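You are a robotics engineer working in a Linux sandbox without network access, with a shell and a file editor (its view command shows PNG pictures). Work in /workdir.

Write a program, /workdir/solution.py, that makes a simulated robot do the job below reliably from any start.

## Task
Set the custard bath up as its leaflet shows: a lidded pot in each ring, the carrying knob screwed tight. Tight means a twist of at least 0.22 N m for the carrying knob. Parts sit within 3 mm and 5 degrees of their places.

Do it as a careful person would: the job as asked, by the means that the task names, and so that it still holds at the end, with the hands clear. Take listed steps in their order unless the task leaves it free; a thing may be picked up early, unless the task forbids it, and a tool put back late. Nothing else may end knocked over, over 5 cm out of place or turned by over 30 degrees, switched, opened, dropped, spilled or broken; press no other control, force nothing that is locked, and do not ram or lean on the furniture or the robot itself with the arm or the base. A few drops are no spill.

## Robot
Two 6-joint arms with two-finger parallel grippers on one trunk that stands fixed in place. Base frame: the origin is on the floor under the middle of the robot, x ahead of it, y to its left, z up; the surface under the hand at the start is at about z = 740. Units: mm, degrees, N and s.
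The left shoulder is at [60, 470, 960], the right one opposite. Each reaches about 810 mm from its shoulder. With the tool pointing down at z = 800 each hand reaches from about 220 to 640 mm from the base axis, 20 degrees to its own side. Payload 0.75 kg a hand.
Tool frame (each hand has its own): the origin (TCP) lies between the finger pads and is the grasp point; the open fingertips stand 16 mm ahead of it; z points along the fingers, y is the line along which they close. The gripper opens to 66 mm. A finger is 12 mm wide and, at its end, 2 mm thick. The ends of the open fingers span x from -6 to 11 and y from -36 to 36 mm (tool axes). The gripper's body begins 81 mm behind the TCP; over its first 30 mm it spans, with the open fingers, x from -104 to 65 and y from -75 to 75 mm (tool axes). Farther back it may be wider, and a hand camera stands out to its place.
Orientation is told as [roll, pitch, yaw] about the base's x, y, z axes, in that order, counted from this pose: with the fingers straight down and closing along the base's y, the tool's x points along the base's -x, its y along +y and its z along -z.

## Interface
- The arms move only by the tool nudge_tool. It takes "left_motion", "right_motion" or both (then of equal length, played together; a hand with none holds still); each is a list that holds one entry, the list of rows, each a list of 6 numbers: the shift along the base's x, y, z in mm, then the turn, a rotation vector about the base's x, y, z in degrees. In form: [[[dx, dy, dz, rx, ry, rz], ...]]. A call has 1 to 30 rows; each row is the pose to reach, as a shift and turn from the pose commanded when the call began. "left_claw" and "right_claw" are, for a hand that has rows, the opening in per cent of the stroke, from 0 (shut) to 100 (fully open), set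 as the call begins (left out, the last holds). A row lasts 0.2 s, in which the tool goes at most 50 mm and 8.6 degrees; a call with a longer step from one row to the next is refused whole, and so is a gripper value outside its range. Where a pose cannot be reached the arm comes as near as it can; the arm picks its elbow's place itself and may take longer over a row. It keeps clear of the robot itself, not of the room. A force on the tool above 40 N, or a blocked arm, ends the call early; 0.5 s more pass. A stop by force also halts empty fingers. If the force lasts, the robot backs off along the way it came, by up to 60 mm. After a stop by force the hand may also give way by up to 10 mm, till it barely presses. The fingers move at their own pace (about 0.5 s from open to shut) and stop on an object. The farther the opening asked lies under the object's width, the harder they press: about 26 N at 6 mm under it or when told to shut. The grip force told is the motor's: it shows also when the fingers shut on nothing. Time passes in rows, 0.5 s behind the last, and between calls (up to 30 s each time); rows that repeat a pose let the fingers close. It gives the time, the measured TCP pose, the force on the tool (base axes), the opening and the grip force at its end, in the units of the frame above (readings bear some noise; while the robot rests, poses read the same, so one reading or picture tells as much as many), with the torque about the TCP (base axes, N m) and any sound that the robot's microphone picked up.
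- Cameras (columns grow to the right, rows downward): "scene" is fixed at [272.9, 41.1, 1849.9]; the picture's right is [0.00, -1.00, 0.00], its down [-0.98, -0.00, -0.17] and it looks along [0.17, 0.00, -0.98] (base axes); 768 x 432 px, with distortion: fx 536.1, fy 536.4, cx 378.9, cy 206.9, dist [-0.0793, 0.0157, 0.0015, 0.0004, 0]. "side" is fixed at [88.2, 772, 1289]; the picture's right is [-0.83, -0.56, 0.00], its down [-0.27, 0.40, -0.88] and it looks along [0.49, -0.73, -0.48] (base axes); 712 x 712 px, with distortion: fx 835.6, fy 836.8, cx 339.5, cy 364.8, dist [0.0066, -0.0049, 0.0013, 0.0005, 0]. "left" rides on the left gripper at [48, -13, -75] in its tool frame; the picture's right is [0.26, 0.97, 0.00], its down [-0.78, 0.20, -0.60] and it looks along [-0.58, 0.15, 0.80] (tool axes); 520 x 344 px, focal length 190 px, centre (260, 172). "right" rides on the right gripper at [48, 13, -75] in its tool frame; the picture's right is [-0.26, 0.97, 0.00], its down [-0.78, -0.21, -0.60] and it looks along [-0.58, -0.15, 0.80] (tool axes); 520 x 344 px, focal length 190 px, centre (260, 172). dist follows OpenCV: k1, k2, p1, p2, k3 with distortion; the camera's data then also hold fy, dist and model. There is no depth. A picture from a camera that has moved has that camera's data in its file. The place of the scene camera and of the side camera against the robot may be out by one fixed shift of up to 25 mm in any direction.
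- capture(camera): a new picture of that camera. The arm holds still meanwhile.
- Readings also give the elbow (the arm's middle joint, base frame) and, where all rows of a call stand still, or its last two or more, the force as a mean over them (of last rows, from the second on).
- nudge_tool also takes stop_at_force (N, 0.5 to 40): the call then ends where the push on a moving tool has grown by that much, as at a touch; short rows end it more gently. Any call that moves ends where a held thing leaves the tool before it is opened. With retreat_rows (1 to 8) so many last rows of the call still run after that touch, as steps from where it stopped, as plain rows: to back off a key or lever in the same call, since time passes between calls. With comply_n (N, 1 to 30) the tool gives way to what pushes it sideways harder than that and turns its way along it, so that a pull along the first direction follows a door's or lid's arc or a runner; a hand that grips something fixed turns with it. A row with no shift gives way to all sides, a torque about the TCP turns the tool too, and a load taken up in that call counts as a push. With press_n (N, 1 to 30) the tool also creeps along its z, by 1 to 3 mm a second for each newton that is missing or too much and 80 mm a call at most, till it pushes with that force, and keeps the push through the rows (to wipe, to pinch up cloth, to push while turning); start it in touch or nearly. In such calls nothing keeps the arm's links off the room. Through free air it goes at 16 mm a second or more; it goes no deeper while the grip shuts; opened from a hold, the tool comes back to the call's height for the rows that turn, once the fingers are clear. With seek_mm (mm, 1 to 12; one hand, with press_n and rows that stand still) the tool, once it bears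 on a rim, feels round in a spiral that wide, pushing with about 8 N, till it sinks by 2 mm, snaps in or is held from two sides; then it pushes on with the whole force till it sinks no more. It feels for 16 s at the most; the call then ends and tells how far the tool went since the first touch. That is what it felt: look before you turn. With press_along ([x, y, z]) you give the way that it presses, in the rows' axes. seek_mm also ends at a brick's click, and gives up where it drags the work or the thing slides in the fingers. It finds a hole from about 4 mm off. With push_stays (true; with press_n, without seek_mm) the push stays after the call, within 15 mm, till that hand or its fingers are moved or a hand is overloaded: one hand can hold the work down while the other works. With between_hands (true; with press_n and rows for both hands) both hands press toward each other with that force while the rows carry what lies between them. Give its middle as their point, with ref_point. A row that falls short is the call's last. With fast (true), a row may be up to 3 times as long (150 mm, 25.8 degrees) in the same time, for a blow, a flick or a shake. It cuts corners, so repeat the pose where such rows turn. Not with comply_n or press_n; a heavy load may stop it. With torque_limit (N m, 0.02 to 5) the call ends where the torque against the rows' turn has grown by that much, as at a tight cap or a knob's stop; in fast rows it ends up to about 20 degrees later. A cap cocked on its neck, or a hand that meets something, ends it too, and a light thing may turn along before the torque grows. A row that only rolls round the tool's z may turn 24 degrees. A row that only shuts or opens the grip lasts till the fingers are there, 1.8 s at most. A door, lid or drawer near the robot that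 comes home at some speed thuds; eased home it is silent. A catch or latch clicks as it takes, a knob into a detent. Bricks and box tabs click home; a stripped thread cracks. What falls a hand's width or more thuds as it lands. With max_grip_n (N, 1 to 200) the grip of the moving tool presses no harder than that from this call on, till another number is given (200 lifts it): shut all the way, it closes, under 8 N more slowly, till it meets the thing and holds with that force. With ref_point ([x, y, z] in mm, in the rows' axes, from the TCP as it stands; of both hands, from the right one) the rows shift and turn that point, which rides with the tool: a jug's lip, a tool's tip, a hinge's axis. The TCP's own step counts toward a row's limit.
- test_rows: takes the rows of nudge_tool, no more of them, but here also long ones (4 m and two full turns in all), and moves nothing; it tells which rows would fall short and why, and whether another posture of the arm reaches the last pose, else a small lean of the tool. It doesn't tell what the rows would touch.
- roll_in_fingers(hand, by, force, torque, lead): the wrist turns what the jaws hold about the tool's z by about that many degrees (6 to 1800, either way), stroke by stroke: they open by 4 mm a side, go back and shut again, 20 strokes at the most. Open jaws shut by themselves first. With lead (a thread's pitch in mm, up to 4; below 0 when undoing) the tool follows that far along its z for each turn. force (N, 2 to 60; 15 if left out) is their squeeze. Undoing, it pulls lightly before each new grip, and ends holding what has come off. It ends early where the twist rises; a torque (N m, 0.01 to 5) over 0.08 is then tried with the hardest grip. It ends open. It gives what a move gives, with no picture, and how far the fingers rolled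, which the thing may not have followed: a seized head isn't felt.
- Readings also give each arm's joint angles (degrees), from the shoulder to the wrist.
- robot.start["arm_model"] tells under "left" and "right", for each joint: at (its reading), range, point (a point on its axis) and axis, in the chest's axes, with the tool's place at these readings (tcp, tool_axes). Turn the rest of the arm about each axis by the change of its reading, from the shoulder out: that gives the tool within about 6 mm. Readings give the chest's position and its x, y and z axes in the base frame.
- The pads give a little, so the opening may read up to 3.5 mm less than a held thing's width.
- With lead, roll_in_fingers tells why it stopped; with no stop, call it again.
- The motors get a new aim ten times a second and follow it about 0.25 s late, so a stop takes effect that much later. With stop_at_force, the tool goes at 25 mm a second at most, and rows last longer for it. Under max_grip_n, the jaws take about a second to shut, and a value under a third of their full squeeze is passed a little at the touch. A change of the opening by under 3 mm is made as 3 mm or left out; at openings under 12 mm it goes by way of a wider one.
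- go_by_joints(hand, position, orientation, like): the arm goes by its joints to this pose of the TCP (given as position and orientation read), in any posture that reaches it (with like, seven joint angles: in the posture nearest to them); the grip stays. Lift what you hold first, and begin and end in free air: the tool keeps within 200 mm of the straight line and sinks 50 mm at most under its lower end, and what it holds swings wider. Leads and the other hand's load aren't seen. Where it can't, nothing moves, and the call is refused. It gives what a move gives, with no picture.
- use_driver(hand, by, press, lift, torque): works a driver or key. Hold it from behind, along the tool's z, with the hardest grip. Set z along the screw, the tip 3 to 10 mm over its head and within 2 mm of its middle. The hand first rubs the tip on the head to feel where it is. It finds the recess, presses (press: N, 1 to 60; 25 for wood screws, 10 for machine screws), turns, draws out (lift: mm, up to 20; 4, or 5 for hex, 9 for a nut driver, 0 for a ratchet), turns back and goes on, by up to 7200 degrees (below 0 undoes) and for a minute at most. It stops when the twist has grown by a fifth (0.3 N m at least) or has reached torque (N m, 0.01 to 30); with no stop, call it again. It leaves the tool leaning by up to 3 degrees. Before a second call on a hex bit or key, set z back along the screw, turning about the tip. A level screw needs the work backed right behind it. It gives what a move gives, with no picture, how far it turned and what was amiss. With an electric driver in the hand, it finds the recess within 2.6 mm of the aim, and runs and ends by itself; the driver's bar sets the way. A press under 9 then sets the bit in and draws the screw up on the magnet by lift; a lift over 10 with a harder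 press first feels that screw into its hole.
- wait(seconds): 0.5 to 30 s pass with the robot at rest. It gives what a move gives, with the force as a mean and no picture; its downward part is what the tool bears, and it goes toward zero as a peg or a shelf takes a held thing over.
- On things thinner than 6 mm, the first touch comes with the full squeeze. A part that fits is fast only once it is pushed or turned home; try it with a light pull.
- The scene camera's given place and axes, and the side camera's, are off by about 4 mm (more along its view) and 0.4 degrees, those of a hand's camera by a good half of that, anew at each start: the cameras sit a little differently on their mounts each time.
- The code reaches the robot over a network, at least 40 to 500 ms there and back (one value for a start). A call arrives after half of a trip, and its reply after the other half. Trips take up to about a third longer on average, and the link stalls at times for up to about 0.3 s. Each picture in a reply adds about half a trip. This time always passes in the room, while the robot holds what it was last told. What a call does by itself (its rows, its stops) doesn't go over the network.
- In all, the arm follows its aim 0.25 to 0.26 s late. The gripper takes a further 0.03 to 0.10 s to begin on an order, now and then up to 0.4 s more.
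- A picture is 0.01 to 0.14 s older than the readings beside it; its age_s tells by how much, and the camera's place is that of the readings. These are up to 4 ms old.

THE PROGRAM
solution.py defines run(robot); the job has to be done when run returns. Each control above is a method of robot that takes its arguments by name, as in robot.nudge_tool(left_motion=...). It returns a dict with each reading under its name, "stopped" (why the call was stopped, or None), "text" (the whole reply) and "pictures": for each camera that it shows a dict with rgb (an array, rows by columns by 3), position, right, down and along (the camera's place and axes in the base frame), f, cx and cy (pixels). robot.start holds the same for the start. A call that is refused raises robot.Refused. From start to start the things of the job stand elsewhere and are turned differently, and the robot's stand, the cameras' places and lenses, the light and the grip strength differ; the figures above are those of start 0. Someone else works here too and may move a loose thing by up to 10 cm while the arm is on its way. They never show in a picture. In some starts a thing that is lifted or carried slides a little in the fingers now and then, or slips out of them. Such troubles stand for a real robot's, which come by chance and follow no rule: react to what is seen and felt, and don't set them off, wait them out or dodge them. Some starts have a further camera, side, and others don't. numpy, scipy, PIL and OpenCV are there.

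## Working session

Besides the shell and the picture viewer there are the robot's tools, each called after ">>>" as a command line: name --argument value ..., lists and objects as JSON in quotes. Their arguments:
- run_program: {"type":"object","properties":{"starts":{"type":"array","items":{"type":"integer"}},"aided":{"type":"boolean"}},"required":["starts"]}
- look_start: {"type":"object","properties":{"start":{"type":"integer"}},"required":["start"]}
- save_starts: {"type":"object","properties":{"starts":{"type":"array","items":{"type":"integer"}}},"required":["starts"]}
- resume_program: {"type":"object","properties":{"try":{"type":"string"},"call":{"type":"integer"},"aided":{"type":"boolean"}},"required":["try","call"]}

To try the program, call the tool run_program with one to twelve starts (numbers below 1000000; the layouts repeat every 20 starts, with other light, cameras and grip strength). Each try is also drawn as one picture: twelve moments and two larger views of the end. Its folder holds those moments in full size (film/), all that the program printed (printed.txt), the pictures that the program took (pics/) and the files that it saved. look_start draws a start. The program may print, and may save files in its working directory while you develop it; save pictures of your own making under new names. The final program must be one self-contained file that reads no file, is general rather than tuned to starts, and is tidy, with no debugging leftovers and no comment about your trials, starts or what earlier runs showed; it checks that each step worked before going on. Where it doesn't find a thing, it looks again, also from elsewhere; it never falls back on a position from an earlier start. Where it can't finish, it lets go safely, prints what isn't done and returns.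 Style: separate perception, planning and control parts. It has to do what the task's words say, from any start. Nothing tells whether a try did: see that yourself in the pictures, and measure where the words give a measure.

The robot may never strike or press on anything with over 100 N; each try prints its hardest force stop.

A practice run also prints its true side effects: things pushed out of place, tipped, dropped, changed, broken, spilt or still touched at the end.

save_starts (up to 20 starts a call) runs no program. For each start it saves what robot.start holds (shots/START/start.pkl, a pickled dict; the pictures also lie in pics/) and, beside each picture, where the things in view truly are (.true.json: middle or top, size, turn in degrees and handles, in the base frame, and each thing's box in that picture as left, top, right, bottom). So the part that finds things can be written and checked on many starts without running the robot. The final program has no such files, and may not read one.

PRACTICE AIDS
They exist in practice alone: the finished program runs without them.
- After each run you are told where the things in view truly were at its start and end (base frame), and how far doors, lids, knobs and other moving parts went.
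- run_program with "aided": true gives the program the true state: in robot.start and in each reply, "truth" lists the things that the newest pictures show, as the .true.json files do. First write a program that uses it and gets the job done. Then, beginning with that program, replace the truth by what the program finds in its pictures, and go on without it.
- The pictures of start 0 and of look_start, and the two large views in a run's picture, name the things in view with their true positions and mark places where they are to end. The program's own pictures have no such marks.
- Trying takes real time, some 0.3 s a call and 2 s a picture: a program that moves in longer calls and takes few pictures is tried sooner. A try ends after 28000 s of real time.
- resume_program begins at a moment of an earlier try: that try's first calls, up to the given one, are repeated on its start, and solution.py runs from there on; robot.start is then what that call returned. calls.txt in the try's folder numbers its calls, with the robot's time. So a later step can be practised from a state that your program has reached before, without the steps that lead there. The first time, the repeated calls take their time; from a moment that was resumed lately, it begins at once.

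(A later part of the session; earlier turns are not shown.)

```bash
cd /workdir && free -m; cat /sys/fs/cgroup/memory.max /sys/fs/cgroup/memory.peak /sys/fs/cgroup/memory.events 2>&1; dmesg 2>/dev/null | tail -5; ls -la runs/023_start20/*.pkl; df -h /workdir | tail -1; cat src/00_head.py src/10_geometry.py src/15_parts.py
```

```text
               total        used        free      shared  buff/cache   available
Mem:            3984         360        3460          13         403        3624
Swap:              0           0           0
cat: /sys/fs/cgroup/memory.max: No such file or directory
cat: /sys/fs/cgroup/memory.peak: No such file or directory
cat: /sys/fs/cgroup/memory.events: No such file or directory
-rw-r--r-- 1 agent agent 109482669 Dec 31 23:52 runs/023_start20/log.pkl
-rw-r--r-- 1 agent agent   3371522 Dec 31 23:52 runs/023_start20/marks.pkl
/dev/vda        252G   10G   72G  13% /
"""Sets the custard bath up: trivet, sleeve, ring holder and knob on the pan's post, then four lidded pots.

The parts of this file are geometry, perception, planning, control and the job's steps.
Lengths are in mm and angles in radians, in the robot's base frame unless another frame is named.
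"""
import itertools
from contextlib import suppress
from dataclasses import dataclass, replace
from functools import partial

import cv2
import numpy as np
from scipy.spatial.transform import Rotation
# ======================================================================================================
# Geometry: poses, the arms and the shapes of the parts
# ======================================================================================================

DEG = np.pi / 180
UP = np.array([0., 0., 1.])
HANDS = ('left', 'right')
SIDE = {'left': 1, 'right': -1}
SHOULDER = {hand: np.array([60., 470. * SIDE[hand], 960.]) for hand in HANDS}
UPPER_ARM, ELBOW_CRANK = np.hypot(300, 59.55), np.arctan2(59.55, 300)
FOREARM, HAND_LENGTH = 300., 199.74
JOINT_LOW = np.array([-175, -104, 2, -175, -105, -175]) * DEG
JOINT_HIGH = np.array([175, 70, 178, 175, 126, 175]) * DEG
JOINT_LEVERS = np.array([550, 450, 400, 250, 250, 250])
FINGERS_DOWN = np.diag([-1., 1., -1.])
FULL_OPENING = 66.
PAD = np.array([3., 0., 9.])        # the middle of the fingers' ends, in the tool frame
TABLE_Z, BOARD_Z = 740., 750.
SLIGHT_TILT = 5 * DEG


def norm(v):
    return np.linalg.norm(v, axis=-1)


def unit(v):
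    return v / (norm(v)[..., None] + 1e-12)


def wrap(angle, period=2 * np.pi):
    return (angle + period / 2) % period - period / 2


def bearing(v):
    return np.arctan2(v[1], v[0])


def heading(angle):
    return np.array([np.cos(angle), np.sin(angle), 0.])


def skew(v):
    return np.array([[0, -v[2], v[1]], [v[2], 0, -v[0]], [-v[1], v[0], 0]])


def turn(vector):
    """The rotation matrix of a rotation vector."""
    angle, k = np.linalg.norm(vector) + 1e-12, skew(vector)
    return np.eye(3) + np.sin(angle) / angle * k + (1 - np.cos(angle)) / angle ** 2 * k @ k


def turn_of(matrix):
    return Rotation.from_matrix(matrix).as_rotvec()


def turn_y(angle):
    c, s = np.cos(angle), np.sin(angle)
    return np.array([[c, 0, s], [0, 1, 0], [-s, 0, c]])


def turn_z(angle):
    c, s = np.cos(angle), np.sin(angle)
    return np.array([[c, -s, 0], [s, c, 0], [0, 0, 1]])


class Pose:
    """A position p and axes R. `a @ b` chains two poses, `a(points)` takes points out of a's frame."""

    def __init__(self, p=(0, 0, 0), R=np.eye(3)):
        self.p, self.R = np.array(p, float), R

    def __matmul__(self, other):
        return Pose(self.p + self.R @ other.p, self.R @ other.R)

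    def __call__(self, points):
        return np.asarray(points) @ self.R.T + self.p

    @property
    def inverse(self):
        return Pose(-self.R.T @ self.p, self.R.T)

    @property
    def yaw(self):
        return np.arctan2(self.R[1, 0] - self.R[0, 1], self.R[0, 0] + self.R[1, 1])

    @property
    def tilt(self):
        return np.arccos(np.clip(self.R[2, 2], -1, 1))

    def shifted(self, shift):
        return Pose(self.p + shift, self.R)

    def upright(self):
        return Pose(self.p, turn_z(self.yaw))

    def stance(self):
        """This pose without its turn about its own z; a slight tilt is left out too."""
        return Pose(self.p, turn(heading(bearing(self.R[:, 2]) + np.pi / 2) * self.tilt * (self.tilt > SLIGHT_TILT)))

    def moved(self, step):
        """This pose after a step: a shift and a turn about its own origin, both in the outer axes."""
        return Pose(self.p + step[:3], turn(step[3:]) @ self.R)

    def step_to(self, other):
        return np.r_[other.p - self.p, turn_of(other.R @ self.R.T)]


def poses_between(start, end, length, angle):
    step = start.step_to(end)
    count = int(max(norm(step[:3]) / length, norm(step[3:]) / angle)) + 1
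    return [start.moved(step * (i + 1) / count) for i in range(count)]


def eased(count):
    """Shares from 0 (left out) to 1 that begin and end gently."""
    return (1 - np.cos(np.arange(1, count + 1) / count * np.pi)) / 2


def carry_step(axes, lever):
    """Maps a step given in `axes` to the step, in outer axes, of a point that rides along at `lever`."""
    return np.block([[axes, -skew(lever) @ axes], [np.zeros((3, 3)), axes]])


def arm_chain(hand, q):
    """The tool's pose at joint angles q, with a point on each joint's axis and that axis."""
    waist = turn_z(q[0])
    elbow = SHOULDER[hand] + waist @ turn_y(q[1] + ELBOW_CRANK)[:, 2] * UPPER_ARM
    forearm = waist @ turn_y(q[1] + q[2]) @ turn_z(q[3])
    wrist = elbow + forearm[:, 2] * FOREARM
    axes = forearm @ turn_y(q[4]) @ turn_z(q[5])
    return (Pose(wrist + axes[:, 2] * HAND_LENGTH, axes),
            np.array([SHOULDER[hand], SHOULDER[hand], elbow, wrist, wrist, wrist]),
            np.array([UP, waist[:, 1], waist[:, 1], forearm[:, 2], forearm[:, 1], axes[:, 2]]))


def tool_at(hand, q):
    return arm_chain(hand, q)[0]


def arm_jacobian(hand, q):
    tool, points, axes = arm_chain(hand, q)
    return np.c_[np.cross(axes, tool.p - points), axes].T


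def wrist_vector(hand, tool):
    return tool.p - tool.R[:, 2] * HAND_LENGTH - SHOULDER[hand]


def joints_for(hand, tool):
    """Joint angles for a tool pose, elbow up; the arm is simply stretched if the pose is too far away."""
    wrist = wrist_vector(hand, tool)
    span = min(norm(wrist), UPPER_ARM + FOREARM - 1e-3)
    lift = np.arccos((UPPER_ARM ** 2 + span ** 2 - FOREARM ** 2) / (2 * UPPER_ARM * span))
    inner = np.arccos((UPPER_ARM ** 2 + FOREARM ** 2 - span ** 2) / (2 * UPPER_ARM * FOREARM))
    shoulder = np.arctan2(norm(wrist[:2]), wrist[2]) - lift - ELBOW_CRANK
    elbow = np.pi - inner + ELBOW_CRANK
    rest = (turn_z(bearing(wrist)) @ turn_y(shoulder + elbow)).T @ tool.R
    return np.array([bearing(wrist), shoulder, elbow, bearing(rest[:, 2]),
                     np.arccos(np.clip(rest[2, 2], -1, 1)), np.arctan2(rest[2, 1], -rest[2, 0])])


def weight_torques(hand, q):
    """How hard the arm's own weight pulls on each joint, in rough units of about one."""
    tool, points, axes = arm_chain(hand, q)
    pull = np.cross(tool.R[:, 2], -UP)
    elbow = np.sin(q[1] + q[2]) + .3 * pull @ axes[1]
    return np.array([0, 1.4 * np.sin(q[1] + ELBOW_CRANK) + elbow, elbow, pull @ axes[3], pull @ axes[4], 0])


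def tool_axes(azimuth, lean, camera_ahead=False):
    """Fingers pointing down and leaning towards `azimuth`, closing across that direction."""
    return turn_z(azimuth) @ turn_y(-lean) @ FINGERS_DOWN @ turn_z(np.pi * camera_ahead)


def section(corners, lobes=0, depth=0.):
    """A cross-section of radius one, round or with lobes."""
    a = np.arange(corners) * 2 * np.pi / corners
    return np.c_[np.cos(a), np.sin(a)] * (1 - depth * np.sin(lobes * a / 2) ** 2)[:, None]


SQUARE = np.array([[1., 1.], [-1., 1.], [-1., -1.], [1., -1.]])


def sweep(cross_section, profile, place=Pose()):
    """A surface through scaled cross-sections.

    The profile runs from the foot outward, up and inward. Each of its points is (radius, z) and may add
    the material from there on; such a point is also a line that shows where it is no outline.
    """
    grid = place([np.c_[cross_section * point[0], np.full(len(cross_section), point[1])] for point in profile])
    materials = list(itertools.accumulate((point[2:] for point in profile), lambda old, new: new or old))
    return grid, [m[0] for m in materials[:-1]], [point[2:] not in ((), ('anything',)) for point in profile]


def rod(start, end, radius, material):
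    along = np.subtract(end, start)
    z = unit(along)
    x = unit(np.cross(UP, z))
    return sweep(section(16), [(radius, 0, material), (radius, norm(along))], Pose(start, np.c_[x, np.cross(z, x), z]))


class Mesh:
    """Flat four-cornered faces, and the edges between them."""

    def __init__(self, *sweeps):
        faces, materials, edges, neighbours, marked = [], [], [], [], []
        for grid, row_materials, row_marks in sweeps:
            first, count = len(faces), grid.shape[1]
            for i, j in itertools.product(range(len(grid) - 1), range(count)):
                k, face = (j + 1) % count, first + i * count + j
                faces.append([grid[i, j], grid[i, k], grid[i + 1, k], grid[i + 1, j]])
                materials.append(row_materials[i])
                edges.append([grid[i, k], grid[i + 1, k]])
                neighbours.append([face, first + i * count + k])
                marked.append(False)
                if i:
                    edges.append([grid[i, j], grid[i, k]])
                    neighbours.append([face, face - count])
                    marked.append(row_marks[i])
        self.faces, self.materials = np.array(faces), np.array(materials)
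        self.edges, self.neighbours, self.marked = np.array(edges), np.array(neighbours), np.array(marked)
        self.centres = self.faces.mean(1)
        self.areas = np.cross(self.faces[:, 2] - self.faces[:, 0], self.faces[:, 3] - self.faces[:, 1]) / 2
        self.middle = (self.faces.min((0, 1)) + self.faces.max((0, 1))) / 2
        self.extent = norm(self.faces - self.middle).max()
        self.corners = np.unique(self.faces[::2, ::3].reshape(-1, 3), axis=0)

    def resting(self, axes):
        """The pose with these axes in which the mesh rests on the level zero, with its middle over the origin."""
        return Pose(-np.r_[axes[:2] @ self.middle, (self.corners @ axes[2]).min()], axes)

    def facing(self, eye):
        return ((eye - self.centres) * self.areas).sum(1) > 0

    def outline(self, eye):
        """Numbers of the edges that show as lines from `eye`, unless something lies before them."""
        first, second = self.facing(eye)[self.neighbours].T
        return np.flatnonzero((first != second) | (self.marked & first))

    def hides(self, eye, points):
        """Which of the points lie behind this mesh as seen from `eye`."""
        rays = points - eye
        hidden = norm(np.cross(unit(rays), self.middle - eye)) < self.extent
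        if hidden.any():
            front = self.facing(eye)
            corners = self.faces[front] - eye
            walls = np.cross(corners, np.roll(corners, -1, axis=1))
            normals = unit(self.areas[front])
            behind = (normals @ rays[hidden].T) < (normals * corners[:, 0]).sum(1)[:, None] - .2
            hidden[hidden] = (behind & (walls @ rays[hidden].T <= 0).all(1)).any(0)
        return hidden
POST_TOP, WALL_RADIUS = 123.5, 102.
RING_CENTRES = [np.array([41. * x, 41. * y, 0.]) for x in (1, -1) for y in (1, -1)]


def pan_mesh(inside, *more):
    bowl = sweep(section(96), [(99, 0, 'blue'), (105.7, 39.8, 'black'), (104.4, 42), (102.5, 39.8, 'cream'), *inside])
    bends = np.array([(103, -28.3, 33.1), (127.7, -21.1, 36), (127.7, 21.1, 36), (103, 28.3, 33.1)])
    handles = [rod(a * (s, s, 1), b * (s, s, 1), 4.2, 'blue') for s in (1, -1) for a, b in zip(bends, bends[1:])]
    return Mesh(bowl, *more, *handles)


def empty_pan_mesh():
    post = sweep(SQUARE, [(6, 4, 'steel'), (6, 107.9, 'steel'), (4.2, 112.3), (0, 112.3)])
    stud = sweep(section(16), [(3.9, 112.3, 'steel'), (3.9, 121.7), (3, POST_TOP, 'steel'), (0, POST_TOP)])
    return pan_mesh([(96, 8), (90, 4), (7, 4)], post, stud)


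def post_end_mesh():
    """The post as it shows from above, through the trivet's bore."""
    return Mesh(sweep(SQUARE, [(5.6, 90, 'steel'), (5.6, 107.9), (0, 108)]),
                sweep(section(16), [(3.3, 122.5, 'steel'), (3.3, POST_TOP), (0, POST_TOP)]))


def trivet_mesh():
    plate = sweep(section(96), [(13.5, 9, 'steel'), (91, 9), (91, 9.7), (13.5, 9.7)])
    hub = sweep(section(32), [(13.5, 9.7, 'steel'), (13.5, 27, 'steel'), (8.87, 27, 'black'), (8.87, 2.7), (14, 0)])
    return Mesh(plate, hub)


def sleeve_mesh():
    return Mesh(sweep(section(32), [(11, 0, 'red'), (14.4, 0), (14.4, 14), (13.8, 15), (9.96, 15, 'red'),
                                    (8.9, 1.8), (11, 0)]))


def holder_mesh():
    ring = [(28.5, 2.5, 'steel'), (33.7, 2.5), (33.7, 3), (28.5, 3), (28.5, 2.5), (33.7, 2.5)]
    tube = sweep(SQUARE, [(10.5, 3, 'steel'), (10.5, 66, 'steel'), (6.2, 66, 'black'), (6.2, 0)])
    return Mesh(tube, *(sweep(section(40), ring, Pose(centre)) for centre in RING_CENTRES))


def knob_mesh():
    boss = sweep(section(24), [(0, 0, 'black'), (9.8, 0), (11, 15)])
    head = sweep(section(48, 8, .095), [(0, 15, 'black'), (18.75, 15), (18.75, 26.3), (10, 26.3)])
    top = sweep(section(32), [(17, 26.3, 'black'), (16.25, 29), (0, 29)])
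    return Mesh(boss, head, top)


def pot_mesh():
    return Mesh(sweep(section(48), [(0, 0, 'clay'), (21, 0, 'clay'), (25.35, 8), (26, 18), (25.25, 58, 'white'),
                                    (23.15, 58, 'white'), (23.15, 46, 'custard'), (0, 46)]))


def lid_mesh():
    return Mesh(sweep(section(48), [(0, 0, 'white'), (21, 0), (22, 7.3), (26.6, 7.3), (26.6, 8.6),
                                    (6.7, 16.7, 'clay'), (8.3, 28), (6.7, 30), (0, 30)]))


@dataclass(frozen=True, eq=False)
class Kind:
    """What is known of a sort of part. Its frame stands in the middle of its foot, z up."""
    name: str
    mesh: Mesh
    radius: float
    grip_height: float
    grip_width: float       # as the gripper reads it
    columns: tuple          # its room, as tubes (x, y, inner radius, outer radius, top); the first one is gripped
    period: float = 0.      # the turn after which it looks the same again; 0 if it is round


PAN = Kind('pan', empty_pan_mesh(), 106, 33, 4.3, ((0, 0, 98, 106, 42), (0, 0, 0, 8.5, 110), (0, 0, 0, 4, POST_TOP),
                                                  (108, 0, 0, 33, 41), (-108, 0, 0, 33, 41)), np.pi)
TRIVET = Kind('trivet', trivet_mesh(), 91, 21, 26.4, ((0, 0, 0, 14, 27), (0, 0, 0, 91, 10)))
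SLEEVE = Kind('sleeve', sleeve_mesh(), 14.5, 11, 27.3, ((0, 0, 0, 14.5, 15),))
HOLDER = Kind('holder', holder_mesh(), 92, 52, 20.5, ((0, 0, 0, 15, 66), (0, 0, 0, 28, 3),
                                                      *((x, y, 28.5, 34, 3) for x, y, _ in RING_CENTRES)), np.pi / 2)
KNOB = Kind('knob', knob_mesh(), 19, 20, 36.3, ((0, 0, 0, 19, 29),), np.pi / 4)
POT = Kind('pot', pot_mesh(), 26, 47, 51, ((0, 0, 0, 26, 58),))
LID = Kind('lid', lid_mesh(), 27, 25, 15.4, ((0, 0, 0, 9, 30), (0, 0, 0, 27, 12)))
LID_BY_ITS_RIM = replace(LID, grip_height=8, grip_width=51.5)
KNOB_BY_ITS_BOSS = replace(KNOB, grip_height=7, grip_width=20)
STOCK = {PAN: 1, TRIVET: 1, LID: 4, SLEEVE: 1, POT: 4, KNOB: 1, HOLDER: 1}
POST_END = post_end_mesh()
PAN_WITH_ANYTHING = pan_mesh([(100, 27), (99, 27, 'anything'), (0, 27)])
```

```bash
cd /workdir && cat src/20_picture.py src/25_search.py
```

```text
# ======================================================================================================
# Perception: pictures, fitting shapes to them, and the estimate of where everything is
# ======================================================================================================

DIRECTIONS = 8
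FEWEST_POINTS = 14

# One finger in the tool frame, y counted outward from half the opening: its straight edges and its convex pieces.
FINGER_EDGES = np.array([[(8.34, .3, 15.77), (16.87, 17.18, -25)], [(8.34, .17, 15.77), (-1.69, -.04, 15.29)],
                         [(-1.69, -.04, 15.29), (-22.39, 5.45, -45)]])
FINGER_PIECES = [np.array(piece, float) for piece in (
    [(8.4, 0, 16), (-1.7, 0, 16), (20, 4.5, -39), (20, 23, -39), (-27, 6.6, -58), (-27, 24, -58)],
    [(x, y, z) for x, z in ((20, -39), (24.5, -46), (26, -51), (24.5, -56), (-27, -58)) for y in (5.5, 24.5)],
    [(x, y, z) for x in (-27, 21) for y in (7, 24.5) for z in (-58, -78)])]


def finger_points(points, side, opening):
    return points * (1, side, 1) + (0, side * opening / 2, 0)


class Picture:
    """One camera picture with its lens."""

    def __init__(self, shot):
        self.rgb = np.asarray(shot['rgb'], np.float32)
        self.given_pose = Pose(shot['position'], turn(turn_of(np.c_[shot['right'], shot['down'], shot['along']])))
        self.focal = np.array([shot['f'], shot.get('fy', shot['f'])])
        self.centre = np.array([shot['cx'], shot['cy']]) - .5
        self.distortion = shot.get('dist')
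        self.clear = np.zeros(self.rgb.shape[:2], np.uint8)
        self.clear[3:-3, 3:-3] = 1
        self._lines = {}

    def project(self, points):
        """Pixels of points given in the camera's frame."""
        flat = points[..., :2] / np.maximum(points[..., 2:], 2.)
        if self.distortion is not None:
            k1, k2, p1, p2, k3 = self.distortion
            x, y = flat[..., 0], flat[..., 1]
            r2 = np.minimum(x * x + y * y, 2.)
            flat = flat * (1 + r2 * (k1 + r2 * (k2 + r2 * k3)))[..., None] + np.stack(
                [2 * p1 * x * y + p2 * (r2 + 2 * x * x), p1 * (r2 + 2 * y * y) + 2 * p2 * x * y], -1)
        return flat * self.focal + self.centre

    def project_edges(self, pose, points, tangents):
        """Pixels and normals of a body's edge points, and how the pixels follow a step of its pose."""
        places = pose(points)
        pixels = self.project(places)
        by_shift = np.stack([self.project(places + .01 * axis) - pixels for axis in np.eye(3)], -1) / .01
        along = unit(np.einsum('nij,nj->ni', by_shift, tangents @ pose.R.T))
        by_turn = np.cross((places - pose.p)[:, None], by_shift)
        return pixels, along[:, ::-1] * (1, -1), np.concatenate([by_shift, by_turn], -1)

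    def cover(self, points, margin=3):
        """Leaves out what lies behind a convex body, given by points in the camera's frame."""
        hull = cv2.convexHull(np.clip(self.project(points), -5000, 5000).round().astype(np.int32))
        cv2.fillConvexPoly(self.clear, hull, 0)
        cv2.polylines(self.clear, [hull], True, 0, 2 * margin)

    def cells(self, pixels):
        """Rows and columns of pixels; those outside the picture land on its border, which is never clear."""
        rows, columns = self.clear.shape
        return (np.clip(pixels[..., 1] + .5, 0, rows - 1).astype(np.intp),
                np.clip(pixels[..., 0] + .5, 0, columns - 1).astype(np.intp))

    def shows(self, points):
        return self.clear[self.cells(self.project(points))] > 0

    def line_strength(self, pixels, normals, slack):
        """From 0 to 1: how clearly a line with that normal passes within `slack` pixels of each pixel."""
        if not self._lines:
            smooth = cv2.GaussianBlur(self.rgb, (0, 0), .6)
            gx, gy = (cv2.Scharr(smooth, cv2.CV_32F, *order) / 32 for order in ((1, 0), (0, 1)))
            xx, xy, yy = (gx * gx).sum(2), (gx * gy).sum(2), (gy * gy).sum(2)
            slopes = np.float32([np.sqrt(np.maximum(c * c * xx + 2 * c * s * xy + s * s * yy, 0))
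                                 for c, s, _ in map(heading, np.arange(DIRECTIONS) * np.pi / DIRECTIONS)])
            excess = np.maximum(slopes - 1.5 * np.roll(slopes, DIRECTIONS // 2, 0), 0)
            self._lines[0] = excess ** 2 / (excess ** 2 + 8 ** 2)
        if slack not in self._lines:
            disc = cv2.getStructuringElement(cv2.MORPH_ELLIPSE, (2 * slack + 1,) * 2)
            self._lines[slack] = np.array([cv2.GaussianBlur(cv2.dilate(layer, disc), (0, 0), .5 * slack)
                                           for layer in self._lines[0]])
        direction = np.round(np.arctan2(normals[..., 1], normals[..., 0]) / np.pi * DIRECTIONS).astype(int)
        rows, columns = self.cells(pixels)
        return np.where(self.clear[rows, columns], self._lines[slack][direction % DIRECTIONS, rows, columns], .25)

    def nearest_lines(self, pixels, normals, reach):
        """How far along each normal the best line within `reach` lies, and from 0 to 1 how clear it is."""
        steps = np.arange(-reach - 1, reach + 1.01, .25)
        across = pixels[:, None] + normals[:, None] * steps[:, None]
        along = (normals[:, ::-1] * (1, -1))[:, None]
        colours = sum(cv2.remap(self.rgb, np.float32(across + k * along), None, cv2.INTER_CUBIC,
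                                borderMode=cv2.BORDER_REPLICATE) for k in (-1, 0, 1)) / 3
        slope = norm(colours[:, 6:] - colours[:, :-6])
        before, middle, after, steps = slope[:, :-2], slope[:, 1:-1], slope[:, 2:], steps[4:-4]
        peaks = middle * ((middle > before) & (middle >= after))
        best = np.arange(len(pixels)), (np.minimum(peaks, 50) * np.exp(-1.4 * (steps / reach) ** 2)).argmax(1)
        bend = np.minimum(before[best] - 2 * middle[best] + after[best], -1e-6)
        offsets = steps[best[1]] + .25 * np.clip(.5 * (before[best] - after[best]) / bend, -1, 1)
        return offsets, np.clip((peaks[best] - 8) / 16, 0, 1) * self.clear[self.cells(pixels)]


def spread_evenly(sizes, count):
    """Picks `count` places along pieces of these sizes: the number of each one's piece and how far along it."""
    ends = np.cumsum(sizes)
    marks = (np.arange(count) + .5) * np.sum(sizes) / max(count, 1)
    pieces = np.searchsorted(ends, marks)
    return pieces, 1 - (ends[pieces] - marks) / sizes[pieces]


def unhidden(points, bodies):
    """Which points can be seen past the bodies, given as (mesh, pose); all in the camera's frame."""
    seen = np.ones(len(points), bool)
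    for mesh, pose in bodies:
        back = pose.inverse
        seen[seen] = ~mesh.hides(back.p, back(points[seen]))
    return seen


def outline_samples(picture, mesh, pose, most):
    """Points and tangents along the lines by which a mesh on its own would show."""
    edges = mesh.edges[mesh.outline(pose.inverse.p)]
    rays = unit(pose(edges))
    lengths = norm(rays[:, 1] - rays[:, 0]) * picture.focal[0]
    pieces, along = spread_evenly(lengths, int(min(lengths.sum() / 2, most)))
    tangents = edges[pieces, 1] - edges[pieces, 0]
    points = edges[pieces, 0] + tangents * along[:, None]
    # The corners of a mesh's circles aren't real, and must not seem to tell how it is turned.
    circling = unit(np.cross(UP, points))
    tangents = np.where(norm(np.cross(unit(tangents), circling))[:, None] < .1, circling, unit(tangents))
    seen = unhidden(pose(points), [(mesh, pose)])
    return points[seen], tangents[seen]


def edge_samples(picture, mesh, pose, others, most=320):
    """Those of the outline's samples that the picture shows past the other bodies, and their share of all."""
    points, tangents = outline_samples(picture, mesh, pose, most)
    seen = picture.shows(pose(points))
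    seen[seen] = unhidden(pose(points[seen]), others)
    return points[seen], tangents[seen], seen.sum() / max(len(seen), 1)


def face_samples(mesh, pose, count=90):
    """Points on the faces that a mesh turns to the camera, and their materials."""
    rays = pose.inverse.p - mesh.centres
    faces, _ = spread_evenly(np.maximum((unit(rays) * mesh.areas).sum(1), 0) / norm(rays) ** 2, count)
    along = (.15 + .7 * (np.arange(count) * .618 % 1))[:, None]
    points = mesh.faces[faces, :2].mean(1) * (1 - along) + mesh.faces[faces, 2:].mean(1) * along
    seen = unhidden(pose(points), [(mesh, pose)])
    return points[seen], mesh.materials[faces[seen]]


@dataclass
class Fit:
    """A body's pose in a camera's frame. The edges cost (step' weight step) / 2 - pull' step for a step from it."""
    pose: Pose
    weight: np.ndarray
    pull: np.ndarray
    support: float      # the share of the edge points that lie on a line
    surprise: float     # the distance from the expected pose, in standard deviations


def best_fit(fits):
    return max(filter(None, fits), key=lambda fit: fit.support - .005 * fit.surprise ** 2, default=None)


def coarse_steps(picture, pose, covariance, points, tangents, count=3):
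    """The likeliest steps from an expected pose that bring the edge points near lines, and how near."""
    pixels, normals, motion = picture.project_edges(pose, points, tangents)
    common = motion.mean(0)
    spread = common @ covariance @ common.T + .1 * np.eye(2)
    gain = covariance @ common.T @ np.linalg.inv(spread)
    across = np.einsum('ni,nij->nj', normals, motion)
    left_over = np.einsum('ni,ij,nj->n', across, covariance - gain @ common @ covariance, across)
    slack = int(np.clip(1.5 * np.sqrt(max(left_over.mean(), 0)), 1, 4))
    reach = int(np.clip(3.5 * np.sqrt(spread.diagonal().max()), 2, 70))
    axis = np.arange(-reach, reach + 1, 1 + reach // 30)
    shifts = np.stack(np.meshgrid(axis, axis), -1)
    few = slice(None, None, 1 + len(points) // 120)
    places = pixels[few] + np.einsum('nij,abj->abni', motion[few] @ gain, shifts)
    score = picture.line_strength(places, normals[few], slack).mean(2)
    score = np.float32(score - .004 * np.einsum('abi,ij,abj->ab', shifts, np.linalg.inv(spread), shifts))
    peaks = (score == cv2.dilate(score, np.ones((3, 3)))) & (score > score.max() - .12)
    return [gain @ shift for shift in shifts[peaks][np.argsort(-score[peaks])[:count]]], slack


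def refine(picture, expected, covariance, points, tangents, step, slack):
    """Draws the edge points onto the nearest lines, beginning at `step` from the expected pose."""
    prior = np.linalg.inv(covariance)
    for reach in [slack + 3, slack + 2, slack + 2] + [3] * (slack - 1) + [2, 2]:
        pose = expected.moved(step)
        pixels, normals, motion = picture.project_edges(pose, points, tangents)
        offsets, clearness = picture.nearest_lines(pixels, normals, reach)
        # Light and blur shift or swell all of a body's lines together; three more unknowns stand for that.
        swell = np.tanh(((pixels - pixels.mean(0)) * normals).sum(1) / 3)
        rows = np.c_[np.einsum('ni,nij->nj', normals, motion), normals, swell]
        change = np.zeros(9)
        for _ in range(4):
            trust = clearness / (1 + ((offsets - rows @ change) / (reach / 3)) ** 2) ** 2 / .6 ** 2
            weight = rows.T @ (rows * trust[:, None]) + np.diag([0] * 6 + [1 / .2 ** 2] * 3)
            pull = rows.T @ (trust * offsets)
            change = np.linalg.solve(weight + np.pad(prior, (0, 3)), pull - np.pad(prior @ step, (0, 3)))
        step = step + change[:6]
    shared = weight[:6, 6:] @ np.linalg.inv(weight[6:, 6:])
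    in_sight = max(picture.clear[picture.cells(pixels)].sum(), .6 * len(points))
    support = (np.minimum(2 * clearness, 1) * (abs(offsets - rows @ change) < .8)).sum() / in_sight
    return Fit(pose, weight[:6, :6] - shared @ weight[6:, :6], pull[:6] - shared @ pull[6:], support,
               np.sqrt(step @ prior @ step))


def fit_mesh(picture, mesh, expected, covariance, others, least_share):
    """Fits a mesh to the picture near its expected pose. Gives None if too little of it is in sight."""
    points, tangents, share = edge_samples(picture, mesh, expected, others)
    if len(points) < FEWEST_POINTS or share < least_share:
        return None
    steps, slack = coarse_steps(picture, expected, covariance, points, tangents)
    fits = []
    for step in steps:
        if norm(step[:3]) > 1.5:
            points, tangents, share = edge_samples(picture, mesh, expected.moved(step), others)
        if len(points) >= FEWEST_POINTS and share > max(least_share, .35 * (norm(step[:3]) > 8)):
            fits.append(refine(picture, expected, covariance, points, tangents, step, slack))
    return best_fit(fits)


def best_turn(picture, mesh, expected, covariance, others, fit):
    """Fits a nearly round body anew, at the turn about its own axis that the few lines across its round speak for."""
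    points, tangents, _ = edge_samples(picture, mesh, fit.pose, others, 1200)
    across = abs((tangents * unit(points * (1, 1, 0))).sum(1)) > .7
    axis = expected.R[:, 2]
    covariance = covariance + np.pad(np.outer(axis, axis), (3, 0)) * (2 * DEG) ** 2

    def score(pose):
        pixels, normals, _ = picture.project_edges(pose, points[across], tangents[across])
        offsets, clearness = picture.nearest_lines(pixels, normals, 3)
        surprise = expected.step_to(pose)[3:] @ axis / np.sqrt(axis @ covariance[3:, 3:] @ axis)
        return np.mean(clearness * np.exp(-offsets ** 2 / 2)) - .02 * surprise ** 2

    if across.sum() < FEWEST_POINTS:
        return fit
    start = max((fit.pose @ Pose(R=turn_z(angle)) for angle in np.arange(-16, 16, .5) * DEG), key=score)
    points, tangents, _ = edge_samples(picture, mesh, start, others)
    return refine(picture, expected, covariance, points, tangents, expected.step_to(start), 1)


def fit_fingers(picture, mount, opening):
    """Fits the fingers' edges; the fit's pose is that of the tool in the frame of its camera."""
    edges = np.concatenate([finger_points(FINGER_EDGES, side, opening) for side in (1, -1)])
    tangents = edges[:, 1] - edges[:, 0]
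    pieces, along = spread_evenly(norm(tangents), 120)
    points = edges[pieces, 0] + tangents[pieces] * (.05 + .9 * along[:, None])
    expected = mount.inverse
    root = carry_step(np.eye(3), expected.p) * [1.6, 1.6, 3.2, .15 * DEG, .15 * DEG, .3 * DEG]
    model = (picture, expected, root @ root.T, points, unit(tangents[pieces]))
    steps, slack = coarse_steps(*model)
    return max((refine(*model, step, slack + 3) for step in steps), key=lambda fit: fit.support)
# A colour is told by its brightness against the wood, red over green and green over blue, all as logarithms.
# Each material has a usual colour and a spread about it.
COLOURS = {
    'steel': ((.3, .04, .04), (.45, .08, .11)), 'black': ((-.8, .04, .02), (.3, .12, .15)),
    'white': ((.5, .07, .08), (.3, .08, .11)), 'cream': ((.45, .05, .1), (.25, .07, .09)),
    'clay': ((-.2, .42, .35), (.35, .12, .16)), 'custard': ((.1, .19, .61), (.3, .09, .13)),
    'red': ((-.25, .88, .2), (.45, .22, .16)), 'blue': ((-.3, -.12, -.2), (.45, .18, .15)),
    'wood': ((0, .23, .31), (.4, .07, .07)), 'anything': ((0, 0, 0), (9, 9, 9))}

SPREAD_ON_DISC = np.array([heading(2.4 * i) * np.sqrt(i / 80) for i in range(1, 81)])


def log_colours(rgb):
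    logs = np.log(rgb + 6)
    colours = np.stack([logs.mean(2), logs[..., 0] - logs[..., 1], logs[..., 1] - logs[..., 2]], -1)
    wood = (abs(colours[..., 1] - .3) < .17) & (abs(colours[..., 2] - .36) < .16)
    colours[..., 0] -= np.median(colours[..., 0][wood] if wood.mean() > .02 else colours[..., 0])
    return colours


@dataclass
class Sighting:
    pose: Pose
    score: float


def best_first(sightings):
    return sorted(sightings, key=lambda sighting: -sighting.score)


class Searcher:
    """Looks through one picture for parts, by their lines and colours."""

    def __init__(self, picture, camera, on_bare_wood=True):
        self.picture, self.camera, self.on_bare_wood = picture, camera, on_bare_wood
        self.colours = colours = log_colours(picture.rgb)
        self.likeness = {material: np.where(picture.clear, 30 / (30 + norm((colours - usual) / spread) ** 4), .3)
                         for material, (usual, spread) in COLOURS.items()}

    def _cells(self, points):
        return self.picture.cells(self.picture.project(self.camera.inverse(points)))

    def roughness(self, place, radius):
        """About zero where a level disc shows nothing but bare wood of one shade."""
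        cells = self._cells(place + SPREAD_ON_DISC * radius)
        return self.colours[cells].std(0).sum() + 1 - self.likeness['wood'][cells].mean()

    def novelties(self, earlier, kind, middle, half_size):
        """Places on a level rectangle, the likeliest first, where such a part has turned up since an earlier view."""
        xs, ys = (np.arange(-half, half, 3) for half in half_size)
        places = middle + np.stack(np.meshgrid(xs, ys, 0), -1)[:, :, 0]
        changed = norm(cv2.GaussianBlur(self.colours - earlier.colours, (0, 0), 1) / (.22, .1, .1)) > 1
        alike = np.max([self.likeness[material] for material in set(kind.mesh.materials)], axis=0)
        evidence = cv2.GaussianBlur((changed * alike)[self._cells(places)], (0, 0), kind.radius / 4)
        peaks = (evidence == cv2.dilate(evidence, np.ones((9, 9)))) & (evidence > max(.3 * evidence.max(), .01))
        return places[peaks][np.argsort(-evidence[peaks])]

    def scores(self, kind, pose, shifts, slack):
        """From 0 to 1: how well the picture shows such a part at the pose, moved by each of the level shifts."""
        mesh, seen = PAN_WITH_ANYTHING if kind is PAN else kind.mesh, self.camera.inverse @ pose
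        moves = shifts @ self.camera.R[:2]
        if seen.p[2] < 25:
            return np.zeros(len(shifts))

        def spots(points, tangents):
            pixels, normals, motion = self.picture.project_edges(seen, points, tangents)
            return pixels + np.einsum('nij,sj->sni', motion[..., :3], moves, optimize=True), normals

        lines = self.picture.line_strength(*spots(*outline_samples(self.picture, mesh, seen, 100)), slack)
        points, materials = face_samples(mesh, seen, 60)
        rows, columns = self.picture.cells(spots(points, points)[0])
        groups = {material: materials == material for material in set(materials)}
        colour = np.average([self.likeness[m][rows[:, g], columns[:, g]].mean(1) for m, g in groups.items()],
                            axis=0, weights=[np.sqrt(g.sum()) for g in groups.values()])
        scores = (lines.sum(1) / max(lines.shape[1], 1)) ** .6 * colour ** .4
        if self.on_bare_wood:
            ground = SPREAD_ON_DISC * (kind.radius + 14)
            ground = ground[unhidden(seen(ground), [(mesh, seen)])]
            bare = self.likeness['wood'][self.picture.cells(spots(ground, ground)[0])].sum(1) / max(len(ground), 1)
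            scores *= (.3 + .7 * bare) ** (len(ground) / 100)
        return scores

    def best_near(self, kind, pose, size, turns=(0,), slack=1):
        """The best sighting within a level square round a pose, turned by any of these angles."""
        step = 1.4 * slack ** .7 * norm(pose.p - self.camera.p) / self.picture.focal[0]
        axis = np.linspace(-size / 2, size / 2, max(int(size / step) + 1, 5))
        shifts = np.stack(np.meshgrid(axis, axis), -1).reshape(-1, 2)
        poses = [pose @ Pose(R=turn_z(angle)) for angle in turns]
        scores = np.array([self.scores(kind, turned, shifts, slack) for turned in poses])
        which, shift = np.unravel_index(scores.argmax(), scores.shape)
        return Sighting(poses[which].shifted(np.r_[shifts[shift], 0]), scores.max())

    def find(self, kind, middle, half_size):
        """Sightings of upright parts of a kind on a level rectangle, the best first."""
        size = min(.2 * norm(middle - self.camera.p), 2 * kind.radius + 10)
        xs, ys = (size * np.arange(-round(half / size), round(half / size) + 1) for half in half_size)
        turns = np.arange(0, kind.period, 10 * DEG) if kind is HOLDER else [0.]
        rough = [self.best_near(kind, Pose(middle + (x, y, 0)), size, turns) for x in xs for y in ys]
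        turns = np.arange(0, kind.period + 1e-6, 4 * DEG)
        fine = [self.best_near(kind, sighting.pose, max(size / 10, 8), turns)
                for sighting in best_first(rough)[:4 if kind.period else 16]]
        kept = []
        for sighting in best_first(fine):
            if all(norm(sighting.pose.p - other.pose.p) > 1.5 * kind.radius for other in kept):
                kept.append(sighting)
        return kept


def attitudes(kind):
    """Axes in which a part may come to rest after a fall, close enough together to begin a fit from.

    The sleeve is the same either way up.
    """
    tilts = np.arange(0, 61, 12) if kind in (TRIVET, HOLDER) else np.arange(0, 91 if kind is SLEEVE else 181, 15)
    turns = np.arange(0, 90, 10) * DEG if kind is HOLDER else [0]
    return [turn(heading(azimuth) * tilt) @ turn_z(angle) for tilt in tilts * DEG for angle in turns
            for azimuth in np.linspace(0, 2 * np.pi, int(19 * np.sin(tilt) + 1.01), endpoint=False)]


def settle(kind, pose, views, bodies):
    """Fits a part to several views from a rough pose. `bodies` gives the other things in a camera's frame."""
    supports = []
    for spread, view in itertools.product((1, .6, .3), views):
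        covariance = np.diag(spread * np.repeat([5, 8 * DEG], 3)) ** 2
        fit = fit_mesh(view.picture, kind.mesh, view.camera.inverse @ pose, covariance, bodies(view.camera), .25)
        pose = view.camera @ fit.pose if fit else pose
        supports.append(fit.support if fit else .3)
    scores = [view.best_near(kind, pose, 4).score for view in views]
    above_table = pose(kind.mesh.corners)[:, 2].min() > TABLE_Z - 9
    return Sighting(pose, above_table * np.mean(supports[-len(views):] + scores))
```

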